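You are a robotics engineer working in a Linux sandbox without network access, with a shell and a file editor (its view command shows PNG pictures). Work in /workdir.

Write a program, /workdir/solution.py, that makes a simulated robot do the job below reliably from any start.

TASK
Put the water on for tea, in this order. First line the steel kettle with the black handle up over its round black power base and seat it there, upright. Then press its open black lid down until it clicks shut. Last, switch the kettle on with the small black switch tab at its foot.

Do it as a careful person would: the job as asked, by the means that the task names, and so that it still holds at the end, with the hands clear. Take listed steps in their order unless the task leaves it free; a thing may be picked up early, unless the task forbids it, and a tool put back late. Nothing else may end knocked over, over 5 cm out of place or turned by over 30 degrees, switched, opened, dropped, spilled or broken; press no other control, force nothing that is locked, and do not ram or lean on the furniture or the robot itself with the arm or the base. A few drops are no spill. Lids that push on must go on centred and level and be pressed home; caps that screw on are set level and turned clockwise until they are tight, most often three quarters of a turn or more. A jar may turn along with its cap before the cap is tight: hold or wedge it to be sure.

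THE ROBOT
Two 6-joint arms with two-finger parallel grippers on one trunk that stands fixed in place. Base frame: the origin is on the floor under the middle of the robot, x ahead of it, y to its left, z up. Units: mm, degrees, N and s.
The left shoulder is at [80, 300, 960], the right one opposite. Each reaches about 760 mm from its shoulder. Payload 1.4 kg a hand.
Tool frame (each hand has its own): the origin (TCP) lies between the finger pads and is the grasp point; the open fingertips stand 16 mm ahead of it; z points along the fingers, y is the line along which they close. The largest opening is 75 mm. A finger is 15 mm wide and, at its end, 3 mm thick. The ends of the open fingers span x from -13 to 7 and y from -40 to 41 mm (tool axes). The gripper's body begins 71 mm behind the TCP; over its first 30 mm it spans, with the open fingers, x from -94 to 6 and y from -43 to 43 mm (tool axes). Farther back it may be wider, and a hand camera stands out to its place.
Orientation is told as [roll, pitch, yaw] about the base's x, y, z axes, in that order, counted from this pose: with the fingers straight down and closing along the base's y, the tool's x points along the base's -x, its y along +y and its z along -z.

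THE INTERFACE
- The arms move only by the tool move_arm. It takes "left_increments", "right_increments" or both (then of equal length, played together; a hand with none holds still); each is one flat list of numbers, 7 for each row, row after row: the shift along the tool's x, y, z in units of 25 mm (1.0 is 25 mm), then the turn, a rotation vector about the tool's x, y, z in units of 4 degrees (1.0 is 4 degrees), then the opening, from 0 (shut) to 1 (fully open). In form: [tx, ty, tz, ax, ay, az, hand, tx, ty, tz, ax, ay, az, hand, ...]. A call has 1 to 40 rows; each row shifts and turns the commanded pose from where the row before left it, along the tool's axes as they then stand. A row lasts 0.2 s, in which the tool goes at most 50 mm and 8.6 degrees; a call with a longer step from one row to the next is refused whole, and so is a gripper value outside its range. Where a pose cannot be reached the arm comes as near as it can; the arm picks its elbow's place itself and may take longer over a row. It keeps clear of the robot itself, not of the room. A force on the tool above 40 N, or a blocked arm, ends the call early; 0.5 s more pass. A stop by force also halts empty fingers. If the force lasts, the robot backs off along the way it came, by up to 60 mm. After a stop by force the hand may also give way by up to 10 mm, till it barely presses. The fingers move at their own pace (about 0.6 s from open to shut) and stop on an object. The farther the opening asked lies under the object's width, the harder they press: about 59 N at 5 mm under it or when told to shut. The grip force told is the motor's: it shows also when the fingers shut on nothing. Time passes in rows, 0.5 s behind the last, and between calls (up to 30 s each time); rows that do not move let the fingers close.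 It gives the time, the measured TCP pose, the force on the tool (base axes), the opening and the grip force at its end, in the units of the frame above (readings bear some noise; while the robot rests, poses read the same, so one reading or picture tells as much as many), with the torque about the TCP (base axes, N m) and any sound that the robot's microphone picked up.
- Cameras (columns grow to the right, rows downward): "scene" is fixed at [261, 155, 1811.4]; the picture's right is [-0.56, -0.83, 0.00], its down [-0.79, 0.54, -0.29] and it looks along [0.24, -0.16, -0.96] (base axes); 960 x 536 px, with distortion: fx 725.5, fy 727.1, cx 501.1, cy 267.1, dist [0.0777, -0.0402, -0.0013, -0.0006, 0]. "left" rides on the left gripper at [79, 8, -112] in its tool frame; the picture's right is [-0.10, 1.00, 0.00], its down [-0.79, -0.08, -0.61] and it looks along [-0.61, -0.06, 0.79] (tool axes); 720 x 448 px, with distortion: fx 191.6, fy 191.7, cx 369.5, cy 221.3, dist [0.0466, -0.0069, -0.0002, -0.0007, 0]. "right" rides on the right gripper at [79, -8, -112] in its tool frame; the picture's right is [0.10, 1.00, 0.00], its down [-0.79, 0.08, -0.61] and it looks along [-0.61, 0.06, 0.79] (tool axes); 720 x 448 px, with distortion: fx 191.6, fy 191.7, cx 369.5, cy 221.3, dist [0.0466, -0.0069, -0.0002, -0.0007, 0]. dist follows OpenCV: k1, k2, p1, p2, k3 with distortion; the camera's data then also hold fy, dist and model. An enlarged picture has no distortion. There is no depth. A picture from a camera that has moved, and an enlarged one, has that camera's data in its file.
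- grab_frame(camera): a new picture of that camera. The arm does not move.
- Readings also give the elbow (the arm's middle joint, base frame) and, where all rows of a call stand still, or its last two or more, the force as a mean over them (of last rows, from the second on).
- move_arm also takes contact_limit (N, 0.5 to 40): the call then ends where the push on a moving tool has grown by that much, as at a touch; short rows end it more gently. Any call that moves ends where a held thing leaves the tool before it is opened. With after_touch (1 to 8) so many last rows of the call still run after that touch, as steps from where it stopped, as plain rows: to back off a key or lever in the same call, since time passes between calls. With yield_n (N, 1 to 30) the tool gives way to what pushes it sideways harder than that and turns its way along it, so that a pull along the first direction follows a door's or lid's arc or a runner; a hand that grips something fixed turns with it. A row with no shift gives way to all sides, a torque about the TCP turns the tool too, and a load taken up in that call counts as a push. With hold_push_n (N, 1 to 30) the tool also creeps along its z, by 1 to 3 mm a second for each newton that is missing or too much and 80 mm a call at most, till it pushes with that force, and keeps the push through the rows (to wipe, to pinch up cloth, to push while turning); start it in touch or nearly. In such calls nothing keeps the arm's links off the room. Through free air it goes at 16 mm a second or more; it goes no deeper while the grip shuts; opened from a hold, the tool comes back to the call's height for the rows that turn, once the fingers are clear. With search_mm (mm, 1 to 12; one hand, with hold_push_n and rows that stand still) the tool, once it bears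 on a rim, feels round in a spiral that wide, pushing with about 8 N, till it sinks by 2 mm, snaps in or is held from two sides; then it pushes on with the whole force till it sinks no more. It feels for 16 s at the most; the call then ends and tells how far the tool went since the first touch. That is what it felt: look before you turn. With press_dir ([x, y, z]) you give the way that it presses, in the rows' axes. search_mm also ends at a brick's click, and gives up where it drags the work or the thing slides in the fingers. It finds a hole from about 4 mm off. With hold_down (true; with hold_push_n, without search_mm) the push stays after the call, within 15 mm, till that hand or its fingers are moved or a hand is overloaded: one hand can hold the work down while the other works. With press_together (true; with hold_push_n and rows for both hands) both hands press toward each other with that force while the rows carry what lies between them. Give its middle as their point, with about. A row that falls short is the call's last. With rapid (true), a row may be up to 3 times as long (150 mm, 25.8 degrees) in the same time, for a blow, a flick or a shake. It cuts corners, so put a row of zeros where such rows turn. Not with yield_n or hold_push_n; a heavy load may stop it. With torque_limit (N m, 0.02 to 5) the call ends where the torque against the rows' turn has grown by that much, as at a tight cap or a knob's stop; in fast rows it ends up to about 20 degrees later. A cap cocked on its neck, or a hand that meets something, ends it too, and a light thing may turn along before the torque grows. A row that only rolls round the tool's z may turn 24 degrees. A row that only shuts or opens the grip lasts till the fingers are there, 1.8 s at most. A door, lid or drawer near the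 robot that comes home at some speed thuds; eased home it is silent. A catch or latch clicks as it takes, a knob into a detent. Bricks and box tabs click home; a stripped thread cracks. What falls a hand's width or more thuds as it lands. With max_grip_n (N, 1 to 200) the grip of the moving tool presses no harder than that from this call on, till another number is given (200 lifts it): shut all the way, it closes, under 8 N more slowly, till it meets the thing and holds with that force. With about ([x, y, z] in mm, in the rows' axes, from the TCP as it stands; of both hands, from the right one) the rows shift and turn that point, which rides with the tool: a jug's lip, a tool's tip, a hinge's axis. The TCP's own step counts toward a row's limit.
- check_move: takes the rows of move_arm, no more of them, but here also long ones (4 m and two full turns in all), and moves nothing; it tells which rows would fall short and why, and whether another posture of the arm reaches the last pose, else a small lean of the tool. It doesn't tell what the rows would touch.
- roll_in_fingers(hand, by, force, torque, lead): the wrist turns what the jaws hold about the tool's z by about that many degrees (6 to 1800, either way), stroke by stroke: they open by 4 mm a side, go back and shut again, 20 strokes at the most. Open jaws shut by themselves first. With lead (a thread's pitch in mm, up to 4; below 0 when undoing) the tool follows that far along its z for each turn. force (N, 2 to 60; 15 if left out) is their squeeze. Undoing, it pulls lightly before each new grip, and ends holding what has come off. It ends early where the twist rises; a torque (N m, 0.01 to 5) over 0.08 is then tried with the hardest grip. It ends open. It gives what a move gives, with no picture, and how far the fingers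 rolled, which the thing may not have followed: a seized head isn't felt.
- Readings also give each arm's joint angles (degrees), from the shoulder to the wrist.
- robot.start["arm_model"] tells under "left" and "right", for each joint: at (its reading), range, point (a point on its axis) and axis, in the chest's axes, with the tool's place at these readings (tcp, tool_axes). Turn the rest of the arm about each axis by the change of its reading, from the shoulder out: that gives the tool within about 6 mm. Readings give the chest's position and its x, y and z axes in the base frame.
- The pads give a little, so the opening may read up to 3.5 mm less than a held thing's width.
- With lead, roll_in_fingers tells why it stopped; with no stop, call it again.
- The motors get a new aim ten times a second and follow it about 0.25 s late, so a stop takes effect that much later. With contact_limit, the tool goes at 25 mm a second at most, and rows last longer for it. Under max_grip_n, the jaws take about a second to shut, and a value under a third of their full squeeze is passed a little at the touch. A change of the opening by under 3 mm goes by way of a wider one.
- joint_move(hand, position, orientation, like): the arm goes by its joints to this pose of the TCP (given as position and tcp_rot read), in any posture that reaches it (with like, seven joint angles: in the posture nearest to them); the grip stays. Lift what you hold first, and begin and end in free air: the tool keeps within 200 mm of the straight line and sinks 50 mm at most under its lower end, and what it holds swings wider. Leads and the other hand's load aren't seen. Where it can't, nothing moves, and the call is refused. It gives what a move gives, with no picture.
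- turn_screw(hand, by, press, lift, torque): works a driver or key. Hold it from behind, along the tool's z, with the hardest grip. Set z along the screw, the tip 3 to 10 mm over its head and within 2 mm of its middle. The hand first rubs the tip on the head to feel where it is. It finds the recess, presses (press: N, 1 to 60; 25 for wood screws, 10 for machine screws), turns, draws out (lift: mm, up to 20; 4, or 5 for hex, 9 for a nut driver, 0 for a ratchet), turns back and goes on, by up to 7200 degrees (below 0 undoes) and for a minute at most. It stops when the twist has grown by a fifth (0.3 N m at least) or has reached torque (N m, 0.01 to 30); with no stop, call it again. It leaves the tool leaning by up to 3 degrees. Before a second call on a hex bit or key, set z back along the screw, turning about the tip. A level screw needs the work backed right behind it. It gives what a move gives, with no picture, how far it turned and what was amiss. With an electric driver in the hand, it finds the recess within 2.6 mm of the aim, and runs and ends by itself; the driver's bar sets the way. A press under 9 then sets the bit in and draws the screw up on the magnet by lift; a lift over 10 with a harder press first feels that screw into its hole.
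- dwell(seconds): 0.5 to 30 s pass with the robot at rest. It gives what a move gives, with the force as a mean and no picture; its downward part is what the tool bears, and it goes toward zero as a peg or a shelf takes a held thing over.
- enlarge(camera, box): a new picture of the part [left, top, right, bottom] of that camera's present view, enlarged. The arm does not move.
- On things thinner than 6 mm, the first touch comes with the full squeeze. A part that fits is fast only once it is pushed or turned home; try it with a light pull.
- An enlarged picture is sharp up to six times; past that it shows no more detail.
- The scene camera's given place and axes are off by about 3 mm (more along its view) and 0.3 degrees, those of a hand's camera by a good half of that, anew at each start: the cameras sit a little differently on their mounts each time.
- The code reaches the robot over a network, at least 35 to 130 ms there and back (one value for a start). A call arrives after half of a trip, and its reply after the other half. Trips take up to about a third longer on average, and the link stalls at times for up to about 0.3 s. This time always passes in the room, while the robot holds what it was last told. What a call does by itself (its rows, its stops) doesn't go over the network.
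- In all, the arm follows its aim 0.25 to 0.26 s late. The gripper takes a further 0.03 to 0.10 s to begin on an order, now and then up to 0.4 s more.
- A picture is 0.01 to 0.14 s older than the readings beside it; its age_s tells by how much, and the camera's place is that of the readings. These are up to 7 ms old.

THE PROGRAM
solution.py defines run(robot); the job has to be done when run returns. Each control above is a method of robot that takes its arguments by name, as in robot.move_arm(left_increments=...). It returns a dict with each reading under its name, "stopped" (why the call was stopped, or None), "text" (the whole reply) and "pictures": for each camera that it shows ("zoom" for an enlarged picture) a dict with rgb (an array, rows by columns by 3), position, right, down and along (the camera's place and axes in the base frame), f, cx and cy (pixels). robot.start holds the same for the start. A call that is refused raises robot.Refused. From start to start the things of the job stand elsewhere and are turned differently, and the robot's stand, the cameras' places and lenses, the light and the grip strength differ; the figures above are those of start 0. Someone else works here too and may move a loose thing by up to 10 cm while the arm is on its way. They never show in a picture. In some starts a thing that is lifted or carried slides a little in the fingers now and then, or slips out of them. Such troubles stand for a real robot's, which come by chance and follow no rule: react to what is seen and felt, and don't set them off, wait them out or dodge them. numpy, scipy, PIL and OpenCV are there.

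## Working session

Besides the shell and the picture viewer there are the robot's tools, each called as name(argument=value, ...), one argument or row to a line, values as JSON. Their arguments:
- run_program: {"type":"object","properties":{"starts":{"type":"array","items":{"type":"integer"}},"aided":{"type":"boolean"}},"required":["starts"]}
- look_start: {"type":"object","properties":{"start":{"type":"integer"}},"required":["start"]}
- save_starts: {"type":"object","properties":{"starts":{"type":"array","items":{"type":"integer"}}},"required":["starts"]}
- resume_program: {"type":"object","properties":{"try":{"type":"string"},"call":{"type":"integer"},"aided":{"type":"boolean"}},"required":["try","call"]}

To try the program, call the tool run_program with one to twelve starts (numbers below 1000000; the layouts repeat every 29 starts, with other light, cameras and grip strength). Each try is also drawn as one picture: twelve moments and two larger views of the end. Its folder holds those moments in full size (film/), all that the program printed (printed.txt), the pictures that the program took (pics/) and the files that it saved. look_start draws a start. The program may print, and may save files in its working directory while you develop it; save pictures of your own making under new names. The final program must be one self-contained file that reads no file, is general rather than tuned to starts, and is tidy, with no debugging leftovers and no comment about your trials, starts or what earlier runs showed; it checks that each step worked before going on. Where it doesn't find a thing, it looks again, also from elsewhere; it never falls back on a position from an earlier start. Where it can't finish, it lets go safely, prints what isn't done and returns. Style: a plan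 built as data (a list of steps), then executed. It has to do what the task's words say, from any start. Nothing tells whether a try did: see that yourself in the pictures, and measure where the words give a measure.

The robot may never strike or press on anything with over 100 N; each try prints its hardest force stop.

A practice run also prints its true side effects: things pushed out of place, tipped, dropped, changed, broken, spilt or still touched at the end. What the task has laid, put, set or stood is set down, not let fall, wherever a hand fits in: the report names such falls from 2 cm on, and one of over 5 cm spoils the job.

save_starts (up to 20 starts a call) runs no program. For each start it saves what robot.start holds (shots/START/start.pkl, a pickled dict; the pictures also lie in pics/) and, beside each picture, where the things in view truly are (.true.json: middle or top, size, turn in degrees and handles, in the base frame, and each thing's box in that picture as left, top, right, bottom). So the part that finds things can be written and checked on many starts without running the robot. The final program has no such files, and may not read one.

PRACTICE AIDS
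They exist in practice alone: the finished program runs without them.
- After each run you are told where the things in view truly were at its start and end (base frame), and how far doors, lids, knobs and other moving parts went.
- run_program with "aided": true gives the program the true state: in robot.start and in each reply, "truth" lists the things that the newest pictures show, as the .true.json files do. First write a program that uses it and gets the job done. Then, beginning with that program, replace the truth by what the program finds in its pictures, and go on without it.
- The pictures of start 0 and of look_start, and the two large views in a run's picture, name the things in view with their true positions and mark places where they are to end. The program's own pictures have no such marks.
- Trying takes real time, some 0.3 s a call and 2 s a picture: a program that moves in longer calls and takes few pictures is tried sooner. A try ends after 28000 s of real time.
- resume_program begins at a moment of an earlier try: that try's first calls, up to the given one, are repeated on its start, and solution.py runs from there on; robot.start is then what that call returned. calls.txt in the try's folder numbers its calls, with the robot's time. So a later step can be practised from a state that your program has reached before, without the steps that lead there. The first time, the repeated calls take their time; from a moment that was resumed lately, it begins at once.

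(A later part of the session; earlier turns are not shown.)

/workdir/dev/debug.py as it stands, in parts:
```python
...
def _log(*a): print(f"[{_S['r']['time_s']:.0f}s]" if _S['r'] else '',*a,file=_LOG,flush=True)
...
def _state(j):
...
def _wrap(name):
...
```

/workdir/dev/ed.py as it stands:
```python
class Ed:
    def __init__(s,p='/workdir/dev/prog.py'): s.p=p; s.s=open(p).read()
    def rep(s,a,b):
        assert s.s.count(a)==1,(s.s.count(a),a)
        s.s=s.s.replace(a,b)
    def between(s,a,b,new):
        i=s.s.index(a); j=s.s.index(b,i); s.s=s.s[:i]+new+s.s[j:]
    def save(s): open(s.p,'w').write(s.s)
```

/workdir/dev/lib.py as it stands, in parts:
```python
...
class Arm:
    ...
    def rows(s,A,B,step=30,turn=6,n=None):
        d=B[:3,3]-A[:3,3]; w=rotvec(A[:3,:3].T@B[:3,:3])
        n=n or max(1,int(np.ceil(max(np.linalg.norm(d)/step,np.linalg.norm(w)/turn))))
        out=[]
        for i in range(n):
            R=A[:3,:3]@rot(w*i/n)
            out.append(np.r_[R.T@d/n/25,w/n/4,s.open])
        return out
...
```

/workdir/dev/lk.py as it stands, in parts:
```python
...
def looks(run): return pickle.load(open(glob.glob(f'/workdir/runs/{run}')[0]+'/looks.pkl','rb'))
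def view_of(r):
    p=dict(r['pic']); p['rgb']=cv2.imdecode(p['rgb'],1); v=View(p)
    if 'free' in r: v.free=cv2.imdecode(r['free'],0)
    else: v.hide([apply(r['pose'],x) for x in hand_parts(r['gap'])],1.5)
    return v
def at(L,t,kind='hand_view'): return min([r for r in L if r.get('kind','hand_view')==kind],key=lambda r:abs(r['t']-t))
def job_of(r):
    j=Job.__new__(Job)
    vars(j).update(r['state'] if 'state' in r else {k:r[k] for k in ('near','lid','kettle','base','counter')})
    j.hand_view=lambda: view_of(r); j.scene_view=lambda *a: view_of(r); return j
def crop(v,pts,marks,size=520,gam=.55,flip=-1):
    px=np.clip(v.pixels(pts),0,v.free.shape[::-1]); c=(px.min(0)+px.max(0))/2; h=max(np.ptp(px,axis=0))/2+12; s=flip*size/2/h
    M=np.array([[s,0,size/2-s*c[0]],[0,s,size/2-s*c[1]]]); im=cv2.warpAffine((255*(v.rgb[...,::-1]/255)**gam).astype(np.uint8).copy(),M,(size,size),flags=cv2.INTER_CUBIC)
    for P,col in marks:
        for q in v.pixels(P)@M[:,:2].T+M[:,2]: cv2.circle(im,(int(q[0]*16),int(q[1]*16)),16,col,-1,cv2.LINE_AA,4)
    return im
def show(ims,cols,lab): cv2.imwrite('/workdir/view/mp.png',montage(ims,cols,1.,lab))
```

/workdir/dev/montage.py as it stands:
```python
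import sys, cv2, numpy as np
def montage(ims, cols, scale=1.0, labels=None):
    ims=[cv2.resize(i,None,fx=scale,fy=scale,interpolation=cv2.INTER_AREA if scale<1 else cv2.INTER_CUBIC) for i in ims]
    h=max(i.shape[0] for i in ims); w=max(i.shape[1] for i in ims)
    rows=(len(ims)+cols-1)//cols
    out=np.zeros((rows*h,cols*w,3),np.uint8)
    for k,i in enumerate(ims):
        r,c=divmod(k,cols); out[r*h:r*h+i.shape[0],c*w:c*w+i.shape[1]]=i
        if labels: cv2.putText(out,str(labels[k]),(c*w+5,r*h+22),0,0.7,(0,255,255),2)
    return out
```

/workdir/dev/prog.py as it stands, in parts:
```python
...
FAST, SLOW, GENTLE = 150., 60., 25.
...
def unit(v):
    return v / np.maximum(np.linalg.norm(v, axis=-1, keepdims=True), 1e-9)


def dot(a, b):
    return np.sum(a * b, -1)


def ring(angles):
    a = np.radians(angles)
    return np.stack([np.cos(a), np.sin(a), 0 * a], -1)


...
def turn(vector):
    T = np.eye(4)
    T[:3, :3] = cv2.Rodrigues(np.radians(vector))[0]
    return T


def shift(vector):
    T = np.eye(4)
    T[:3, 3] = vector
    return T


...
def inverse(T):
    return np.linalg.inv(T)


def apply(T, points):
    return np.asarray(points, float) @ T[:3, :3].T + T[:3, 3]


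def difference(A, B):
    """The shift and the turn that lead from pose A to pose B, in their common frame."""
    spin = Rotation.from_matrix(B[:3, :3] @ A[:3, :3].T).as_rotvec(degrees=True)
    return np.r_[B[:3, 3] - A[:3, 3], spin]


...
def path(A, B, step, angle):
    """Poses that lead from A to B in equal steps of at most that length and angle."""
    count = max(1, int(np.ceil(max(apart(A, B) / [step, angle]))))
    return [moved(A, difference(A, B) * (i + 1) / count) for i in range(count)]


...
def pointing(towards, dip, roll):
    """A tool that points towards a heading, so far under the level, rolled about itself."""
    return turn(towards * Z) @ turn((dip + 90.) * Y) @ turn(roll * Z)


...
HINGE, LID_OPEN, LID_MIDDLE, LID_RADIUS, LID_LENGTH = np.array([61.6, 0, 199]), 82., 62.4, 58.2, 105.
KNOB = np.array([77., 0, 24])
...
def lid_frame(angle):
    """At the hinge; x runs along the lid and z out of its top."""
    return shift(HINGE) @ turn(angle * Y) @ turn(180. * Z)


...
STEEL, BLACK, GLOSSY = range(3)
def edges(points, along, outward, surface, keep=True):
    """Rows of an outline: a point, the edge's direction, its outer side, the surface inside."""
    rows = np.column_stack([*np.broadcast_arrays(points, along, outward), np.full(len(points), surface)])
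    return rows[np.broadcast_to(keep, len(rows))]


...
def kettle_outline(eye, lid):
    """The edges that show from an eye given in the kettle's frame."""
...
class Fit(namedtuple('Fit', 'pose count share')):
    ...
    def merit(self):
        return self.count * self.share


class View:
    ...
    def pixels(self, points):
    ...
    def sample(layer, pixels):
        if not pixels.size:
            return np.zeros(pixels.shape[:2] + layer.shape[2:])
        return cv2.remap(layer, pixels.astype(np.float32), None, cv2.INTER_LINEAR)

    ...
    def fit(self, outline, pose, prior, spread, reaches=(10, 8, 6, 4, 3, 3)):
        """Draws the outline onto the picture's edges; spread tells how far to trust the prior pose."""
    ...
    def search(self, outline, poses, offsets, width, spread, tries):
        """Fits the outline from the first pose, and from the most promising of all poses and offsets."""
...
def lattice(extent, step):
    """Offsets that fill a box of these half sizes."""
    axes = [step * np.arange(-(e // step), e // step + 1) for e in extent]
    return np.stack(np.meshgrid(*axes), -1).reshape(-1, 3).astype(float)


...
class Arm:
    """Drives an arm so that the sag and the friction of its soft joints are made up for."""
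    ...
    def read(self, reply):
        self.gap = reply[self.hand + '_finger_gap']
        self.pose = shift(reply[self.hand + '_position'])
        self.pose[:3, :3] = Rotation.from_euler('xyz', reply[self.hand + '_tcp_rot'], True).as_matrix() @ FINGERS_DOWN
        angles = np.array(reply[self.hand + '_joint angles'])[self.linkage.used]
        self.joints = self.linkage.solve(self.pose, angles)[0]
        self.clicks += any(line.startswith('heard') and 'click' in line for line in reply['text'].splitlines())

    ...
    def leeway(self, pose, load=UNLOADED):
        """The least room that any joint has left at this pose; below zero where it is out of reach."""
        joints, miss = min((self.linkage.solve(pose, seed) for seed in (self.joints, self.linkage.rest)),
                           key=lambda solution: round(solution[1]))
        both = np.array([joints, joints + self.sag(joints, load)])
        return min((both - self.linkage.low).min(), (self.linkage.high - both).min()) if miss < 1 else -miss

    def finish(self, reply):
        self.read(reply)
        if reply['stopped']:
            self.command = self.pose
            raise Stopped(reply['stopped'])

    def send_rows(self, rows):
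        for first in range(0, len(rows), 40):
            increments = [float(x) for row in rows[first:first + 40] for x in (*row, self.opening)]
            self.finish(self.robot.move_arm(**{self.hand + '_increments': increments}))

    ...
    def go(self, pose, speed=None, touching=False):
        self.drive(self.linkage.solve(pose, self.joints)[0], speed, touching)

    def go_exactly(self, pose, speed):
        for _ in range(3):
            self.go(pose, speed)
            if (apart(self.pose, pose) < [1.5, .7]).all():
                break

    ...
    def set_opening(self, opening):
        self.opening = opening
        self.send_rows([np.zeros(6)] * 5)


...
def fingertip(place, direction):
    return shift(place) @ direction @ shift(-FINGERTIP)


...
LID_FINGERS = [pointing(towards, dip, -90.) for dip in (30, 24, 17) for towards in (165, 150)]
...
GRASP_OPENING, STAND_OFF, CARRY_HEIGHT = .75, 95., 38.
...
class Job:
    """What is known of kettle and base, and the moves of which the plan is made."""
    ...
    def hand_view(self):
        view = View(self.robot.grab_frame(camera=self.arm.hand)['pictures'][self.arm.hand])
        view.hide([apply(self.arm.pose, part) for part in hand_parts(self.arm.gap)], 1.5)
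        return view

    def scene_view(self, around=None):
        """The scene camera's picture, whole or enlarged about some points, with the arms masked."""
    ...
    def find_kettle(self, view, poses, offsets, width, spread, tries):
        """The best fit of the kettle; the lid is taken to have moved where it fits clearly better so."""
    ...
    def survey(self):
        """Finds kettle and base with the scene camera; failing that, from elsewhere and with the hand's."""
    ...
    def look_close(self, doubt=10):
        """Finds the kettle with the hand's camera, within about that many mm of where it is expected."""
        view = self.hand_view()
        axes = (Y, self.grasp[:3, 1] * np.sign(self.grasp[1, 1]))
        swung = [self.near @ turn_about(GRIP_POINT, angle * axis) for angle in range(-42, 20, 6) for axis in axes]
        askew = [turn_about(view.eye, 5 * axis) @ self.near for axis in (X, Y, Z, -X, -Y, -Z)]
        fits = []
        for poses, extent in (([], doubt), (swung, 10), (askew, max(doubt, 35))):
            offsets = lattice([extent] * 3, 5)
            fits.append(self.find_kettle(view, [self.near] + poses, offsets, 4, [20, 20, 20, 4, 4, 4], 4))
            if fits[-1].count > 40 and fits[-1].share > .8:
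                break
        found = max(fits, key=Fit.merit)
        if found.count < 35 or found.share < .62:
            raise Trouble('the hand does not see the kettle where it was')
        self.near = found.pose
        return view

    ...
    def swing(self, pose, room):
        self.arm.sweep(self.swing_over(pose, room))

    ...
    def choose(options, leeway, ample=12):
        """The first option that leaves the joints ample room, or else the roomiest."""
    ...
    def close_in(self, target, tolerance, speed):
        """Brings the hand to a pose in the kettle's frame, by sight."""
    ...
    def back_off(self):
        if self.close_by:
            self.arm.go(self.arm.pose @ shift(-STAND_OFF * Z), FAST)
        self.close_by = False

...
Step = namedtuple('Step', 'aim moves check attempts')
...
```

```bash
cd /workdir; python3 - <<'E'
import sys; sys.path.insert(0,'dev')
from ed import Ed
e=Ed()
e.rep('''    def send_rows(self, rows):
        for first in range(0, len(rows), 40):
            increments = [float(x) for row in rows[first:first + 40] for x in (*row, self.opening)]
            self.finish(self.robot.move_arm(**{self.hand + '_increments': increments}))
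''','''    def send_rows(self, rows, **options):
        for first in range(0, len(rows), 40):
            increments = [float(x) for row in rows[first:first + 40] for x in (*row, self.opening)]
            self.finish(self.robot.move_arm(**{self.hand + '_increments': increments}, **options))
''')
e.rep('''    def set_opening(self, opening):
        self.opening = opening
        self.send_rows([np.zeros(6)] * 5)
''','''    def set_opening(self, opening, squeeze=200):
        self.opening = opening
        self.send_rows([np.zeros(6)] * 5, max_grip_n=squeeze)
''')
e.rep('''CARRYING_GRASPS = [''','''def knob_pinch(direction, lid):
    """Fingers on the lid's knob; they turn with the lid only as far as the knob cannot pivot in them."""
    turned = turn(lid * Y) @ direction @ turn(-lid * direction[1, 1] * Y)
    return fingertip(apply(lid_frame(lid), KNOB - 2 * Z), turned) @ shift(8 * Z)


CARRYING_GRASPS = [''')
e.rep('''TAB_FINGERS = ''','''KNOB_FINGERS = [pointing(towards, dip, 0.) for dip in (32, 24) for towards in (165, 135, 120, 105)]
TAB_FINGERS = ''')
e.rep('''    def shut_lid(self):
''','''    def lid_fell_early(self):
        return self.lid == 0 and self.reopenings > 0

    def reopen_lid(self):
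        """Where a jolt has made the lid fall shut before its turn, lifts it again by its knob."""
        if not self.lid_fell_early():
            return
        self.reopenings -= 1
        self.near = self.kettle
        fingers = self.choose(KNOB_FINGERS, lambda option: min(
            self.arm.leeway(self.near @ knob_pinch(option, lid) @ shift(-distance * Z))
            for lid in (0, LID_OPEN) for distance in (0, 50)), 8)
        pinch = knob_pinch(fingers, 0)
        self.arm.set_opening(.6)
        self.swing(self.near @ pinch @ shift(-STAND_OFF * Z), 30)
        self.look_close(35)
        self.close_in(pinch @ shift(-45 * Z), 3, SLOW)
        self.arm.go_exactly(self.near @ pinch, SLOW)
        self.arm.set_opening(0., 20)
        for lid in np.linspace(0, LID_OPEN, 7)[1:]:
            self.arm.go(self.near @ knob_pinch(fingers, lid), SLOW, touching=True)
        self.arm.set_opening(.6)
        self.back_off()
        self.survey()

    def shut_lid(self):
''')
e.rep('''        self.close_by = False

    # -- looking''','''        self.close_by, self.reopenings = False, 3

    # -- looking''')
e.save()
E
cat > dev/exp2.py <<'E'

# experiment: shut the lid on the counter first, reopen it, stop
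def _pre(j):
    keep=LID_FINGERS[:]
    LID_FINGERS[:]=[pointing(t,d,-90.) for d in (30,20) for t in (165,135,115)]
    j.near=j.kettle; j.shut_lid(); LID_FINGERS[:]=keep
    j.survey()
_go=Arm.go
def _g(a,*x,**k):
    _go(a,*x,**k)
    if sys._getframe(1).f_code.co_name=='reopen_lid':
        j=sys._getframe(1).f_locals['j' if 0 else 'self']; j.hand_view(); j.scene_view()
        _log('  arc gap',a.gap,'F',_S['r']['left_gripper_force'],'miss',difference(x[0],a.pose),_state(j))
Arm.go=_g
_wrap('reopen_lid')
PLAN=[Step('test',[Job.make_room,Job.survey,_pre,Job.reopen_lid],lambda j:j.lid>0,1)]
E
cat dev/prog.py dev/debug.py dev/exp2.py > solution.py
```

```text
(no output)
```

run_program(
  starts=[10],
  aided=true,
)

```text
start 10: the program crashed; ended at 20 s after 9 calls; force stops 0; side effects: none; picture: runs/037_start10/film.png
truly, at the start (base frame, mm): kettle middle [541.0, -17.0, 858.0], turned 178.0 degrees; kettle base top [747.0, 161.0, 777.0], turned 68.0 degrees; kettle lid middle [519.0, -16.0, 1016.0], turned to 81.8 degrees (shut 0.0, open 82.0); kettle switch middle [520.0, 81.0, 782.0], turned to 0.0 degrees (shut 0.0, open 14.0); gym card middle [682.0, -132.0, 761.0], turned -130.0 degrees; library card middle [735.0, -185.0, 761.0], turned -135.0 degrees; kettle base middle [747.0, 161.0, 771.0], turned 158.0 degrees; old drive middle [799.0, -318.0, 765.0], turned -50.0 degrees; card shredder power button middle [822.0, -182.0, 930.0], slid to -0.0 (shut 0.0, open 2.0)
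truly, at the end (base frame, mm): kettle middle [541.0, -17.0, 858.0], turned 178.0 degrees; kettle base top [747.0, 161.0, 777.0], turned 68.0 degrees; kettle lid middle [519.0, -16.0, 1016.0], turned to 81.8 degrees (shut 0.0, open 82.0); kettle switch middle [520.0, 81.0, 782.0], turned to 0.0 degrees (shut 0.0, open 14.0); gym card middle [682.0, -132.0, 761.0], turned -130.0 degrees
truly, parts that move: kettle lid turns from 0 (shut) to 82 (open) degrees: 81.8 at the start, 81.8 to 81.8 on the way, 81.8 at the end; kettle switch turns from 0 (shut) to 14 (open) degrees: 0 at the start, 0 to 0 on the way, 0 at the end; card shredder power button slides from 0 (shut) to 2 (open) mm: -0 at the start, -0 to -0 on the way, -0 at the end
Traceback (most recent call last):
  File "solution.py", line 1193, in run
    try: _run(_Proxy(robot))
         ~~~~^^^^^^^^^^^^^^^
  File "solution.py", line 1113, in run
    if not carry_out(job, step):
           ~~~~~~~~~^^^^^^^^^^^
  File "solution.py", line 1096, in carry_out
    move(job)
    ~~~~^^^^^
  File "solution.py", line 1224, in _pre
    j.near=j.kettle; j.shut_lid(); LID_FINGERS[:]=keep
                     ~~~~~~~~~~^^
  File "solution.py", line 1170, in w
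    try: r=f(j,*a,**k)
           ~^^^^^^^^^^
  File "solution.py", line 1026, in shut_lid
    self.look_close(30)
    ~~~~~~~~~~~~~~~^^^^
  File "solution.py", line 698, in look_close
    axes = (Y, self.grasp[:3, 1] * np.sign(self.grasp[1, 1]))
               ~~~~~~~~~~^^^^^^^
TypeError: 'NoneType' object is not subscriptable
```

```bash
cd /workdir; python3 - <<'E'
import sys; sys.path.insert(0,'dev')
from ed import Ed
e=Ed()
e.rep('''        self.grasp = self.grip = self.picked_from = None  # grip: the hand in the held kettle's frame
''','''        self.grasp, self.grip = CARRYING_GRASPS[0], None  # the hand in the kettle's frame, as meant and as it holds
        self.picked_from = None
''')
e.save()
E
cat dev/prog.py dev/debug.py dev/exp2.py > solution.py
```

```text
(no output)
```

run_program(
  starts=[10],
  aided=true,
)

```text
start 10: the program ran to its end; ended at 50 s after 30 calls; force stops 0; side effects: none; picture: runs/038_start10/film.png
truly, at the start (base frame, mm): kettle middle [541.0, -17.0, 858.0], turned 178.0 degrees; kettle base top [747.0, 161.0, 777.0], turned 68.0 degrees; kettle lid middle [519.0, -16.0, 1016.0], turned to 81.8 degrees (shut 0.0, open 82.0); kettle switch middle [520.0, 81.0, 782.0], turned to 0.0 degrees (shut 0.0, open 14.0); gym card middle [682.0, -132.0, 761.0], turned -130.0 degrees; library card middle [735.0, -185.0, 761.0], turned -135.0 degrees; kettle base middle [747.0, 161.0, 771.0], turned 158.0 degrees; old drive middle [799.0, -318.0, 765.0], turned -50.0 degrees; card shredder power button middle [822.0, -182.0, 930.0], slid to -0.0 (shut 0.0, open 2.0)
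truly, at the end (base frame, mm): kettle middle [541.0, -17.0, 858.0], turned 178.0 degrees; kettle base top [747.0, 161.0, 777.0], turned 68.0 degrees; kettle lid middle [569.0, -18.0, 959.0], turned to -0.0 degrees (shut 0.0, open 82.0); kettle switch middle [520.0, 81.0, 782.0], turned to 0.0 degrees (shut 0.0, open 14.0); gym card middle [682.0, -132.0, 761.0], turned -130.0 degrees; card shredder middle [834.0, -85.0, 860.0], turned -45.0 degrees; card shredder power button middle [822.0, -182.0, 930.0], slid to -0.0 (shut 0.0, open 2.0); kettle base middle [747.0, 161.0, 771.0], turned 158.0 degrees; library card middle [735.0, -185.0, 761.0], turned -135.0 degrees
truly, parts that move: kettle lid turns from 0 (shut) to 82 (open) degrees: 81.8 at the start, -0 to 81.8 on the way, -0 at the end; kettle switch turns from 0 (shut) to 14 (open) degrees: 0 at the start, 0 to 0 on the way, 0 at the end; card shredder power button slides from 0 (shut) to 2 (open) mm: -0 at the start, -0 to -0 on the way, -0 at the end; drive dock erase button slides from 0 (shut) to 2 (open) mm: -0 at the start, -0 to -0 on the way, -0 at the end
While trying to test: the hand does not see the kettle where it was.
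Not done: test.
```

```bash
cd /workdir; cut -c1-260 runs/038_start10/log.txt
```

```text
[1s] survey  K120/0.99 B64/0.71 | true h -0 tilt 0.1 off [-174.8 -178.9] lid 82 | est h -0 tilt 0.3/0.0 off [-175.7 -180.9]
[24s] close_in  K130/1.00 K124/0.98 | true h -0 tilt 0.1 off [-174.8 -178.9] lid 82 | est h -0 tilt 0.3/0.0 off [-175.7 -180.9] | hand [129.2  -3.5 285.1]
[26s]   reply ['heard: click']
[35s] press   | true h -0 tilt 0.1 off [-174.8 -178.9] lid -0 | est h -0 tilt 0.3/0.0 off [-175.7 -180.9] | hand [-10.7  -2.7 261.1]
[36s] shut_lid   | true h -0 tilt 0.1 off [-174.8 -178.9] lid -0 | est h -0 tilt 0.3/0.0 off [-175.7 -180.9] | hand [128.7  -3.2 308.7]
[36s] survey  K94/0.99 LID=0 b66/0.73 | true h -0 tilt 0.1 off [-174.8 -178.9] lid -0 | est h 5 tilt 0.6/0.0 off [-175.8 -181. ] | hand [128.7  -3.2 308.7]
[43s] reopen_lid TROUBLE the hand does not see the kettle where it was K26/0.93 K31/0.91 K28/0.90 | true h -0 tilt 0.1 off [-174.8 -178.9] lid -0 | est h 5 tilt 0.6/0.0 off [-175.8 -181. ] | hand [ 68.2 -20.8 278.7]
[50s] let_go   | true h -0 tilt 0.1 off [-174.8 -178.9] lid -0 | est h 5 tilt 0.6/0.0 off [-175.8 -181. ] | hand [ 68.  -21.  278.8]
[50s] survey  K57/0.98 b68/0.76 | true h -0 tilt 0.1 off [-174.8 -178.9] lid -0 | est h 3 tilt 0.5/0.0 off [-176.  -181.1] | hand [ 68.  -21.  278.8]
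[50s] real 72 cpu 20
```

```bash
cd /workdir; cat > dev/t20.py <<'E'
from lk import *
L=looks(sys.argv[1]); ims=[];lab=[]
for t in map(float,sys.argv[2:]):
    r=at(L,t); v=view_of(r); j=job_of(r)
    f=j.find_kettle(v,[j.near],lattice([30]*3,5),4,[20,20,20,4,4,4],4)
    im=(255*(v.rgb[...,::-1]/255)**.7).astype(np.uint8).copy(); im[v.free==0]//=2
    o=kettle_outline(apply(inverse(f.pose),v.eye),j.lid)
    for q in v.pixels(apply(f.pose,o[:,:3])): cv2.circle(im,(int(q[0]*16),int(q[1]*16)),20,(0,255,0),-1,cv2.LINE_AA,4)
    ims.append(im[::-1,::-1].copy()); lab.append(f"{r['t']:.0f} {f.count} {f.share:.2f}")
show(ims,2,lab)
E
cd dev; python3 t20.py 038_start10 43
```

```text
(no output)
```

View /workdir/view/mp.png

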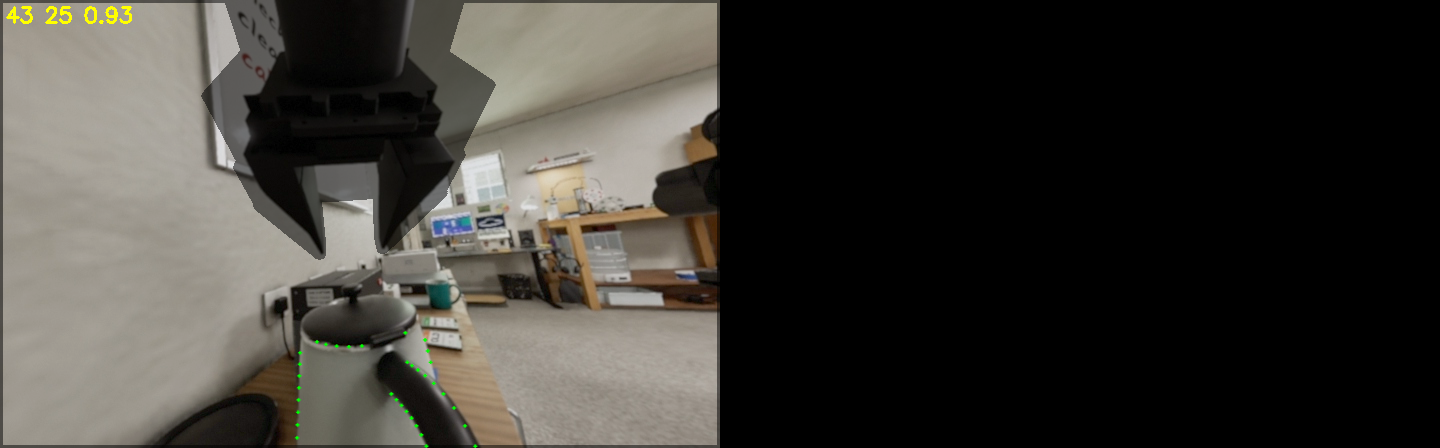

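```bash
cd /workdir; python3 - <<'E'
import sys; sys.path.insert(0,'dev')
from ed import Ed
e=Ed()
e.between('''    angles = np.arange(0, 360, 10)
    out = ring(angles)
    points = out * LID_RADIUS''','''    points = np.outer(np.linspace(-24, 24, 6), Y)''','''    angles = np.arange(0, 360, 10)
    out = ring(angles)
    points = out * LID_RADIUS + LID_MIDDLE * X
    sight = unit(eye - points)
    points[:, 2] = np.where((dot(sight, out) > 0) == (eye[2] > 0), -1.6, 2.)
    plain = (abs(sight[:, 2]) > .4) | (angle == 0) & (sight[:, 2] > .1) & (dot(sight, out) > -.3)
    rim = edges(points, ring(angles + 90), out, BLACK, plain & (points[:, 0] > 6) & (points[:, 0] < LID_LENGTH - 3))
''')
e.save()
E
cd dev; python3 t20.py 038_start10 43; python3 - <<'E'
import cv2
im=cv2.imread('/workdir/view/mp.png')[260:448,250:520]
cv2.imwrite('/workdir/view/mp.png',cv2.resize(im,None,fx=4,fy=4,interpolation=cv2.INTER_CUBIC))
E
```

```text
(no output)
```

View /workdir/view/mp.png

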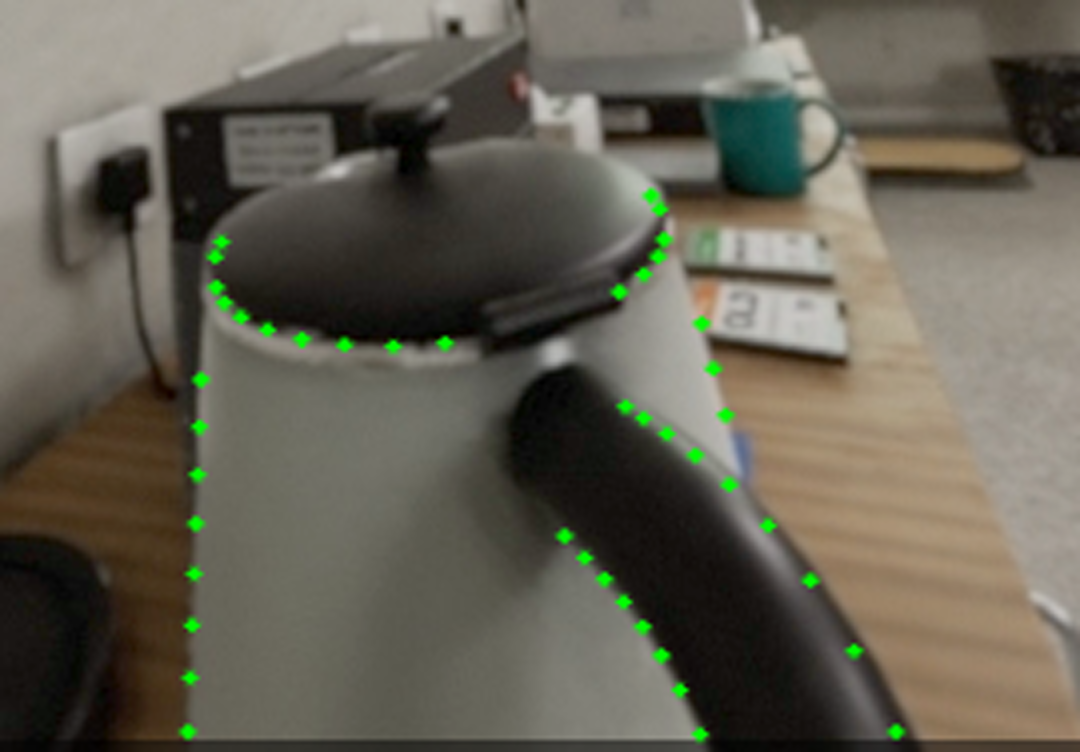

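```bash
cd /workdir; python3 - <<'E'
import sys; sys.path.insert(0,'dev')
from ed import Ed
e=Ed()
e.rep("if fits[-1].count > 40 and fits[-1].share > .8:","if fits[-1].count > 28 and fits[-1].share > .8:")
e.rep("if found.count < 35 or found.share < .62:","if found.merit() < 20 or found.share < .62:")
e.save()
E
cat > dev/t22.py <<'E'
from lk import *
from multiprocessing import Pool
def one(run):
    out=[]
    L=looks(run)
    for r in L[1:]:
        if 'kettle lid' not in r['T']: continue
        j=job_of(r); v=view_of(r); true=82. if r['T']['kettle lid']['now']>41 else 0.
        hand=r['kind']=='hand_view'
        p=j.near if hand else j.kettle
        if p is None: continue
        sp=[20,20,20,4,4,4] if hand else [15,15,8,3,3,4]
        f=v.search(partial(kettle_outline,lid=true),[p],lattice([10,10,10*hand],5),4,sp,2)
        o=v.fit(partial(kettle_outline,lid=82-true),f.pose,f.pose,sp)
        if f.share>.8: out.append((o.merit()/f.merit(),o.share,o.count,f.count,run,r['t'],r['kind'],r['by'],true))
    return out
runs=[x.split('/')[-1] for x in sorted(glob.glob('/workdir/runs/035_*'))]
with Pool(2) as p: R=sum(p.map(one,runs),[])
print(len(R))
for true in (82,0):
    for x in sorted([x for x in R if x[-1]==true],reverse=True)[:12]: print(np.round(x[0],2),round(x[1],2),*x[2:])
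E
cd dev; time OMP_NUM_THREADS=1 python3 t22.py
```

```text
488
0.99 0.94 119 118 035_start29 77.2 hand_view look_close 82.0
0.98 0.99 130 131 035_start34 67.5 hand_view look_close 82.0
0.98 0.99 127 129 035_start38 66.5 hand_view look_close 82.0
0.98 0.99 125 126 035_start41 125.6 hand_view look_close 82.0
0.98 0.99 126 129 035_start31 73.2 hand_view look_close 82.0
0.98 0.99 124 127 035_start35 68.0 hand_view look_close 82.0
0.98 0.99 123 126 035_start41 128.9 hand_view look_close 82.0
0.98 0.99 120 124 035_start33 74.3 hand_view look_close 82.0
0.97 0.95 117 120 035_start29 81.0 hand_view look_close 82.0
0.97 0.98 121 123 035_start38 70.2 hand_view look_close 82.0
0.97 0.99 120 124 035_start35 71.3 hand_view look_close 82.0
0.96 1.0 127 132 035_start32 71.1 hand_view look_close 82.0
1.04 0.89 85 82 035_start38 89.4 hand_view look_close 0.0
1.03 0.91 69 68 035_start38 95.0 hand_view look_close 0.0
1.03 0.87 71 70 035_start36 104.4 hand_view look_close 0.0
1.02 0.94 96 95 035_start34 91.9 hand_view look_close 0.0
1.02 0.82 68 67 035_start41 156.8 hand_view look_close 0.0
1.02 0.93 69 68 035_start41 150.8 hand_view look_close 0.0
1.02 0.89 73 72 035_start33 104.9 hand_view look_close 0.0
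1.01 0.92 65 65 035_start35 95.5 hand_view look_close 0.0
1.01 0.9 73 73 035_start42 103.9 hand_view look_close 0.0
1.01 0.95 83 83 035_start31 99.1 hand_view look_close 0.0
1.01 0.93 100 99 035_start29 100.8 hand_view look_close 0.0
1.0 0.98 102 101 035_start36 94.4 hand_view look_close 0.0
real	1m5.611s
user	2m0.832s
sys	0m2.040s
```

```bash
cd /workdir; python3 - <<'E'
s=open('dev/t22.py').read()
s=s.replace("r['by'],true))","round(f.share,2),true))")
s=s[:s.index("for true in (82,0):")]+'''
pickle.dump(R,open('/tmp/t22.pkl','wb'))
A=np.array([(x[0],x[1],x[7],x[8],x[6]=='hand_view') for x in R])
import matplotlib
'''.replace('import matplotlib','')+'''
for true in (82,0):
  for hand in (1,0):
    B=A[(A[:,3]==true)&(A[:,4]==hand)]
    if len(B): print(true,'hand' if hand else 'scene',len(B),'ratio',np.percentile(B[:,0],[0,10,50,90,100]).round(2).tolist(),'share gain',np.percentile(B[:,1]-B[:,2],[0,10,50,90,100]).round(2).tolist())
for run in runs:
    x=[x for x in R if x[4]==run and x[-1]==0][0]; print(np.round(x[0],2),round(x[1],2),*x[2:])
'''
open('dev/t22.py','w').write(s)
E
cd dev; time OMP_NUM_THREADS=1 python3 t22.py
```

```text
488
82 hand 256 ratio [0.75, 0.79, 0.83, 0.94, 0.99] share gain [-0.05, -0.03, -0.01, 0.01, 0.04]
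82 scene 166 ratio [0.31, 0.45, 0.56, 0.64, 0.79] share gain [-0.36, -0.24, -0.15, -0.08, -0.02]
0 hand 66 ratio [0.69, 0.74, 1.0, 1.01, 1.04] share gain [-0.13, -0.11, -0.0, 0.01, 0.02]
0.75 0.86 107 128 035_start29 94.0 hand_view 0.96 0.0
0.73 0.88 109 133 035_start31 92.6 hand_view 0.99 0.0
0.71 0.87 109 135 035_start32 86.7 hand_view 0.99 0.0
0.69 0.87 106 134 035_start33 86.5 hand_view 0.99 0.0
0.74 0.88 113 135 035_start34 86.9 hand_view 1.0 0.0
0.7 0.86 105 131 035_start35 83.5 hand_view 0.98 0.0
0.78 0.86 109 126 035_start36 88.0 hand_view 0.95 0.0
0.75 0.89 112 133 035_start38 82.5 hand_view 1.0 0.0
0.71 0.87 110 134 035_start39 86.3 hand_view 1.0 0.0
0.74 0.86 105 128 035_start40 92.1 hand_view 0.96 0.0
0.72 0.88 108 132 035_start41 141.7 hand_view 0.99 0.0
0.77 0.88 109 128 035_start42 87.1 hand_view 0.98 0.0
real	0m54.132s
user	1m38.245s
sys	0m1.661s
```

```bash
cd /workdir; python3 - <<'E'
import sys; sys.path.insert(0,'dev')
from ed import Ed
e=Ed()
e.rep("other.merit() > max(1.06 * found.merit(), 1.06 * same.merit(), 35)","other.merit() > 1.1 * max(found.merit(), same.merit(), 32)")
e.rep('''        self.arm.set_opening(.6)
        self.back_off()
        self.survey()
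''','''        self.lid = LID_OPEN
        self.arm.set_opening(.6)
        self.back_off()
        self.survey()
''')
e.save()
E
cat dev/prog.py dev/debug.py dev/exp2.py > solution.py
```

```text
(no output)
```

run_program(
  starts=[10],
  aided=true,
)

```text
start 10: the program ran to its end; ended at 77 s after 59 calls; force stops 0; side effects: none; picture: runs/039_start10/film.png
truly, at the start (base frame, mm): kettle middle [541.0, -17.0, 858.0], turned 178.0 degrees; kettle base top [747.0, 161.0, 777.0], turned 68.0 degrees; kettle lid middle [519.0, -16.0, 1016.0], turned to 81.8 degrees (shut 0.0, open 82.0); kettle switch middle [520.0, 81.0, 782.0], turned to 0.0 degrees (shut 0.0, open 14.0); gym card middle [682.0, -132.0, 761.0], turned -130.0 degrees; library card middle [735.0, -185.0, 761.0], turned -135.0 degrees; kettle base middle [747.0, 161.0, 771.0], turned 158.0 degrees; old drive middle [799.0, -318.0, 765.0], turned -50.0 degrees; card shredder power button middle [822.0, -182.0, 930.0], slid to -0.0 (shut 0.0, open 2.0)
truly, at the end (base frame, mm): kettle middle [533.0, -12.0, 858.0], turned -175.0 degrees; kettle base top [747.0, 161.0, 777.0], turned 68.0 degrees; kettle lid middle [561.0, -11.0, 959.0], turned to -0.0 degrees (shut 0.0, open 82.0); kettle switch middle [502.0, 82.0, 782.0], turned to 0.0 degrees (shut 0.0, open 14.0); gym card middle [682.0, -132.0, 761.0], turned -130.0 degrees
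truly, parts that move: kettle lid turns from 0 (shut) to 82 (open) degrees: 81.8 at the start, -0 to 81.8 on the way, -0 at the end; kettle switch turns from 0 (shut) to 14 (open) degrees: 0 at the start, 0 to 0 on the way, 0 at the end; card shredder power button slides from 0 (shut) to 2 (open) mm: -0 at the start, -0 to -0 on the way, -0 at the end; drive dock erase button slides from 0 (shut) to 2 (open) mm: -0 at the start, -0 to -0 on the way, -0 at the end
Not done: test.
```

```bash
cd /workdir; cut -c1-260 runs/039_start10/log.txt
```

```text
[1s] survey  K120/0.99 B64/0.71 | true h -0 tilt 0.1 off [-174.8 -178.9] lid 82 | est h -0 tilt 0.3/0.0 off [-175.7 -181. ]
[26s] close_in  K130/1.00 K125/0.98 | true h -0 tilt 0.1 off [-174.8 -178.9] lid 82 | est h -0 tilt 0.3/0.0 off [-175.7 -181. ] | hand [131.   -1.8 286. ]
[29s]   reply ['heard: click']
[37s] press   | true h -0 tilt 0.1 off [-174.8 -178.9] lid -0 | est h -0 tilt 0.3/0.0 off [-175.7 -181. ] | hand [-11.   -3.1 261. ]
[38s] shut_lid   | true h -0 tilt 0.1 off [-174.8 -178.9] lid -0 | est h -0 tilt 0.3/0.0 off [-175.7 -181. ] | hand [128.9  -4.  307.5]
[38s] survey  K93/0.99 LID=0 b64/0.71 | true h -0 tilt 0.1 off [-174.8 -178.9] lid -0 | est h 5 tilt 0.6/0.0 off [-175.8 -181.1] | hand [128.9  -4.  307.5]
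[57s] close_in  K35/0.88 K27/0.87 K27/0.87 K27/0.87 K27/0.87 K27/0.87 K27/0.87 K25/0.86 K26/0.87 K26/0.87 | true h -0 tilt 0.1 off [-174.8 -178.9] lid -0 | est h 5 tilt 0.6/0.0 off [-175.8 -181.1] | hand [ 27.3 -12.3 250.4]
[66s]   arc gap 23.2 F 16.7 miss [ 3.4  0.3 -3.4 -0.4 -0.5  0.1]  | true h -0 tilt 0.1 off [-174.7 -179.2] lid 10 | est h 5 tilt 0.6/0.0 off [-175.8 -181.1] | hand [ -4.8  -1.9 239.4]
[67s]   arc gap 23.3 F 16.7 miss [ 3.3  0.4 -1.5 -0.4 -0.7  0.2]  | true h -0 tilt 0.1 off [-174.7 -179.2] lid 26 | est h 5 tilt 0.6/0.0 off [-175.8 -181.1] | hand [  6.8  -1.6 256.6]
[68s]   arc gap 23.2 F 16.4 miss [ 5.8  0.4 -2.2 -1.2 -0.6  0.6]  | true h -0 tilt 0.1 off [-175.5 -178.8] lid 37 | est h 5 tilt 0.6/0.0 off [-175.8 -181.1] | hand [ 18.9  -1.2 268. ]
[70s]   arc gap 23.2 F 16.7 miss [ 6.9  0.7 -5.3 -1.4 -0.7  1. ]  | true h 2 tilt 1.5 off [-178.3 -174.4] lid 43 | est h 5 tilt 0.6/0.0 off [-175.8 -181.1] | hand [ 35.1  -1.2 273.3]
[71s]   arc gap 23.2 F 16.2 miss [ 8.1  0.1 -3.1 -1.3 -1.4  1.5]  | true h 3 tilt 2.8 off [-180.4 -170.6] lid 51 | est h 5 tilt 0.6/0.0 off [-175.8 -181.1] | hand [ 52.5  -0.1 279.4]
[73s]   arc gap 22.6 F 16.2 miss [ 7.6  1.5  3.6 -0.8 -1.8  0.8]  | true h 0 tilt 0.2 off [-182.  -170.5] lid 73 | est h 5 tilt 0.6/0.0 off [-175.8 -181.1] | hand [ 72.1  -0.8 285.7]
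[76s]   reply ['heard: click']
[77s] survey  K113/0.99 LID=0 b60/0.67 | true h 0 tilt 0.2 off [-182.  -170.5] lid -0 | est h 6 tilt 0.6/0.0 off [-183.1 -173. ] | hand [156.6   7.3 326.2]
[77s] reopen_lid   | true h 0 tilt 0.2 off [-182.  -170.5] lid -0 | est h 6 tilt 0.6/0.0 off [-183.1 -173. ] | hand [156.6   7.3 326.2]
[77s] real 135 cpu 30
```

```bash
cd /workdir; python3 - <<'E'
import sys; sys.path.insert(0,'dev')
from ed import Ed
e=Ed()
e.rep("self.arm.set_opening(0., 20)","self.arm.set_opening(0., 7)")
e.rep("np.linspace(0, LID_OPEN, 7)[1:]","np.linspace(0, LID_OPEN + 5, 7)[1:]")
e.rep("if fits[-1].count > 28 and","if fits[-1].count > 24 and")
e.save()
E
cat dev/prog.py dev/debug.py dev/exp2.py > solution.py
```

```text
(no output)
```

run_program(
  starts=[10,6],
  aided=true,
)

```text
start 10: the program ran to its end; ended at 74 s after 63 calls; force stops 0; side effects: none; picture: runs/040_start10/film.png
truly, at the start (base frame, mm): kettle middle [541.0, -17.0, 858.0], turned 178.0 degrees; kettle base top [747.0, 161.0, 777.0], turned 68.0 degrees; kettle lid middle [519.0, -16.0, 1016.0], turned to 81.8 degrees (shut 0.0, open 82.0); kettle switch middle [520.0, 81.0, 782.0], turned to 0.0 degrees (shut 0.0, open 14.0); gym card middle [682.0, -132.0, 761.0], turned -130.0 degrees; library card middle [735.0, -185.0, 761.0], turned -135.0 degrees; kettle base middle [747.0, 161.0, 771.0], turned 158.0 degrees; old drive middle [799.0, -318.0, 765.0], turned -50.0 degrees; card shredder power button middle [822.0, -182.0, 930.0], slid to -0.0 (shut 0.0, open 2.0)
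truly, at the end (base frame, mm): kettle middle [541.0, -17.0, 858.0], turned 178.0 degrees; kettle base top [747.0, 161.0, 777.0], turned 68.0 degrees; kettle lid middle [519.0, -16.0, 1016.0], turned to 81.7 degrees (shut 0.0, open 82.0); kettle switch middle [520.0, 81.0, 782.0], turned to 0.0 degrees (shut 0.0, open 14.0)
truly, parts that move: kettle lid turns from 0 (shut) to 82 (open) degrees: 81.8 at the start, -0 to 82 on the way, 81.7 at the end; kettle switch turns from 0 (shut) to 14 (open) degrees: 0 at the start, 0 to 0 on the way, 0 at the end; card shredder power button slides from 0 (shut) to 2 (open) mm: -0 at the start, -0 to -0 on the way, -0 at the end; drive dock erase button slides from 0 (shut) to 2 (open) mm: -0 at the start, -0 to -0 on the way, -0 at the end
The kettle is on its base, shut and switched on.

start 6: the program ran to its end; ended at 45 s after 23 calls; force stops 0; side effects: none; picture: runs/040_start6/film.png
truly, at the start (base frame, mm): kettle middle [509.0, -57.0, 858.0], turned -135.0 degrees; kettle base top [727.0, 113.0, 777.0], turned -133.0 degrees; kettle lid middle [494.0, -73.0, 1016.0], turned to 81.8 degrees (shut 0.0, open 82.0); kettle switch middle [424.0, -6.0, 782.0], turned to 0.0 degrees (shut 0.0, open 14.0); gym card middle [626.0, -187.0, 761.0], turned -130.0 degrees; library card middle [680.0, -240.0, 761.0], turned -135.0 degrees; old drive middle [764.0, -354.0, 765.0], turned -50.0 degrees; kettle base middle [727.0, 113.0, 771.0], turned -43.0 degrees; card shredder power button middle [787.0, -217.0, 930.0], slid to -0.0 (shut 0.0, open 2.0); card shredder middle [799.0, -120.0, 860.0], turned -45.0 degrees
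truly, at the end (base frame, mm): kettle middle [509.0, -57.0, 858.0], turned -135.0 degrees; kettle base top [727.0, 113.0, 777.0], turned -133.0 degrees; kettle lid middle [529.0, -37.0, 959.0], turned to -0.0 degrees (shut 0.0, open 82.0); kettle switch middle [424.0, -6.0, 782.0], turned to 0.0 degrees (shut 0.0, open 14.0); gym card middle [626.0, -187.0, 761.0], turned -130.0 degrees; library card middle [680.0, -240.0, 761.0], turned -135.0 degrees; old drive middle [764.0, -354.0, 765.0], turned -50.0 degrees
truly, parts that move: kettle lid turns from 0 (shut) to 82 (open) degrees: 81.8 at the start, -0 to 81.8 on the way, -0 at the end; kettle switch turns from 0 (shut) to 14 (open) degrees: 0 at the start, 0 to 0 on the way, 0 at the end; card shredder power button slides from 0 (shut) to 2 (open) mm: -0 at the start, -0 to -0 on the way, -0 at the end
The kettle is on its base, shut and switched on.
```

```bash
cd /workdir; cat > dev/lx.sh <<'E'
for d in /workdir/runs/$1_*; do echo == $d; sed -n '/LID=0/,$p' $d/log.txt | sed 's/| est [^|]*//' | cut -c1-200; done
E
sh dev/lx.sh 040
```

```text
== /workdir/runs/040_start10
[41s] survey  K91/0.99 LID=0 b64/0.71 | true h -0 tilt 0.1 off [-174.8 -178.9] lid -0 | hand [126.8  -4.9 311.1]
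[54s] close_in  K35/0.88 K28/0.85 K28/0.88 | true h -0 tilt 0.1 off [-174.8 -178.9] lid -0 | hand [ 29.3 -13.5 249.5]
[62s]   arc gap 23.8 F 5.7 miss [ 2.7  0.3 -7.6 -0.4  0.1  0.2]  | true h -0 tilt 0.2 off [-175.2 -179.1] lid 8 | hand [ -3.3  -2.  236.2]
[63s]   arc gap 23.8 F 5.5 miss [ 2.4  0.4 -3.7 -0.2  0.2 -0.1]  | true h -0 tilt 0.2 off [-175.2 -179.1] lid 26 | hand [  9.4  -1.6 256. ]
[64s]   arc gap 23.7 F 5.1 miss [ 3.9  0.5 -3.2 -0.2 -0.   0.1]  | true h -0 tilt 0.2 off [-175.2 -179.1] lid 40 | hand [ 23.9  -1.3 268.8]
[66s]   arc gap 23.7 F 5.3 miss [ 3.5  0.7 -1.5 -0.4 -0.4  0.4]  | true h -0 tilt 0.2 off [-175.2 -179.1] lid 56 | hand [ 42.9  -0.9 278.4]
[67s]   arc gap 23.8 F 6.2 miss [ 3.9  0.9 -0.3 -0.1 -0.4  0.3]  | true h -0 tilt 0.2 off [-175.2 -179.1] lid 70 | hand [ 62.6  -0.6 282.6]
[68s]   arc gap 23.5 F 4.8 miss [ 5.8  1.6  3.2 -0.8 -0.7  0.6]  | true h -0 tilt 0.1 off [-174.8 -178.9] lid 82 | hand [ 80.7  -0.7 284. ]
[73s] survey  K120/0.99 b62/0.69 | true h -0 tilt 0.1 off [-174.8 -178.9] lid 82 | hand [162.1   9.4 322.3]
[73s] reopen_lid   | true h -0 tilt 0.1 off [-174.8 -178.9] lid 82 | hand [162.1   9.4 322.3]
[74s] real 139 cpu 22
== /workdir/runs/040_start6
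```

```bash
cd /workdir; cut -c1-220 runs/040_start6/log.txt; cat > dev/t23.py <<'E'
from lk import *
L=looks(sys.argv[1]); ims=[];lab=[]
for t in map(float,sys.argv[2:]):
    r=at(L,t,'scene_view'); v=view_of(r); j=job_of(r)
    for lid in (82.,0.):
        f=v.search(partial(kettle_outline,lid=lid),[j.kettle],lattice([20,20,0],5),4,[30,30,8,3,3,15],1)
        o=apply(f.pose,kettle_outline(apply(inverse(f.pose),v.eye),lid)[:,:3]); fr=v.sample(v.free,v.pixels(o)[None])[0]>0
        ims.append(crop(v,o,[(o[fr],(0,255,0)),(o[~fr],(0,0,255))],flip=1)); lab.append(f"{r['t']:.0f} lid {lid} {f.count} {f.share:.2f}")
show(ims,2,lab)
E
cd dev; python3 t23.py 040_start6 45
```

```text
[1s] survey  K124/0.98 B77/0.86 | true h -0 tilt 0.1 off [-196.  -147.6] lid 82 | est h -0 tilt 0.7/0.0 off [-195.7 -148.9]
[31s] close_in  K114/1.00 K114/0.99 | true h -0 tilt 0.1 off [-196.  -147.6] lid 82 | est h -0 tilt 0.7/0.0 off [-195.7 -148.9] | hand [120.2 -13.1 286.1]
[34s]   reply ['heard: click']
[42s] press   | true h -0 tilt 0.1 off [-196.  -147.6] lid -0 | est h -0 tilt 0.7/0.0 off [-195.7 -148.9] | hand [-18.4 -10.7 262. ]
[44s] shut_lid   | true h -0 tilt 0.1 off [-196.  -147.6] lid -0 | est h -0 tilt 0.7/0.0 off [-195.7 -148.9] | hand [121.3 -12.8 310.3]
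[44s] survey  K56/1.00 b75/0.83 | true h -0 tilt 0.1 off [-196.  -147.6] lid -0 | est h -0 tilt 1.0/0.0 off [-196.6 -149.8] | hand [121.3 -12.8 310.3]
[44s] reopen_lid   | true h -0 tilt 0.1 off [-196.  -147.6] lid -0 | est h -0 tilt 1.0/0.0 off [-196.6 -149.8] | hand [121.3 -12.8 310.3]
[45s] real 81 cpu 19
```

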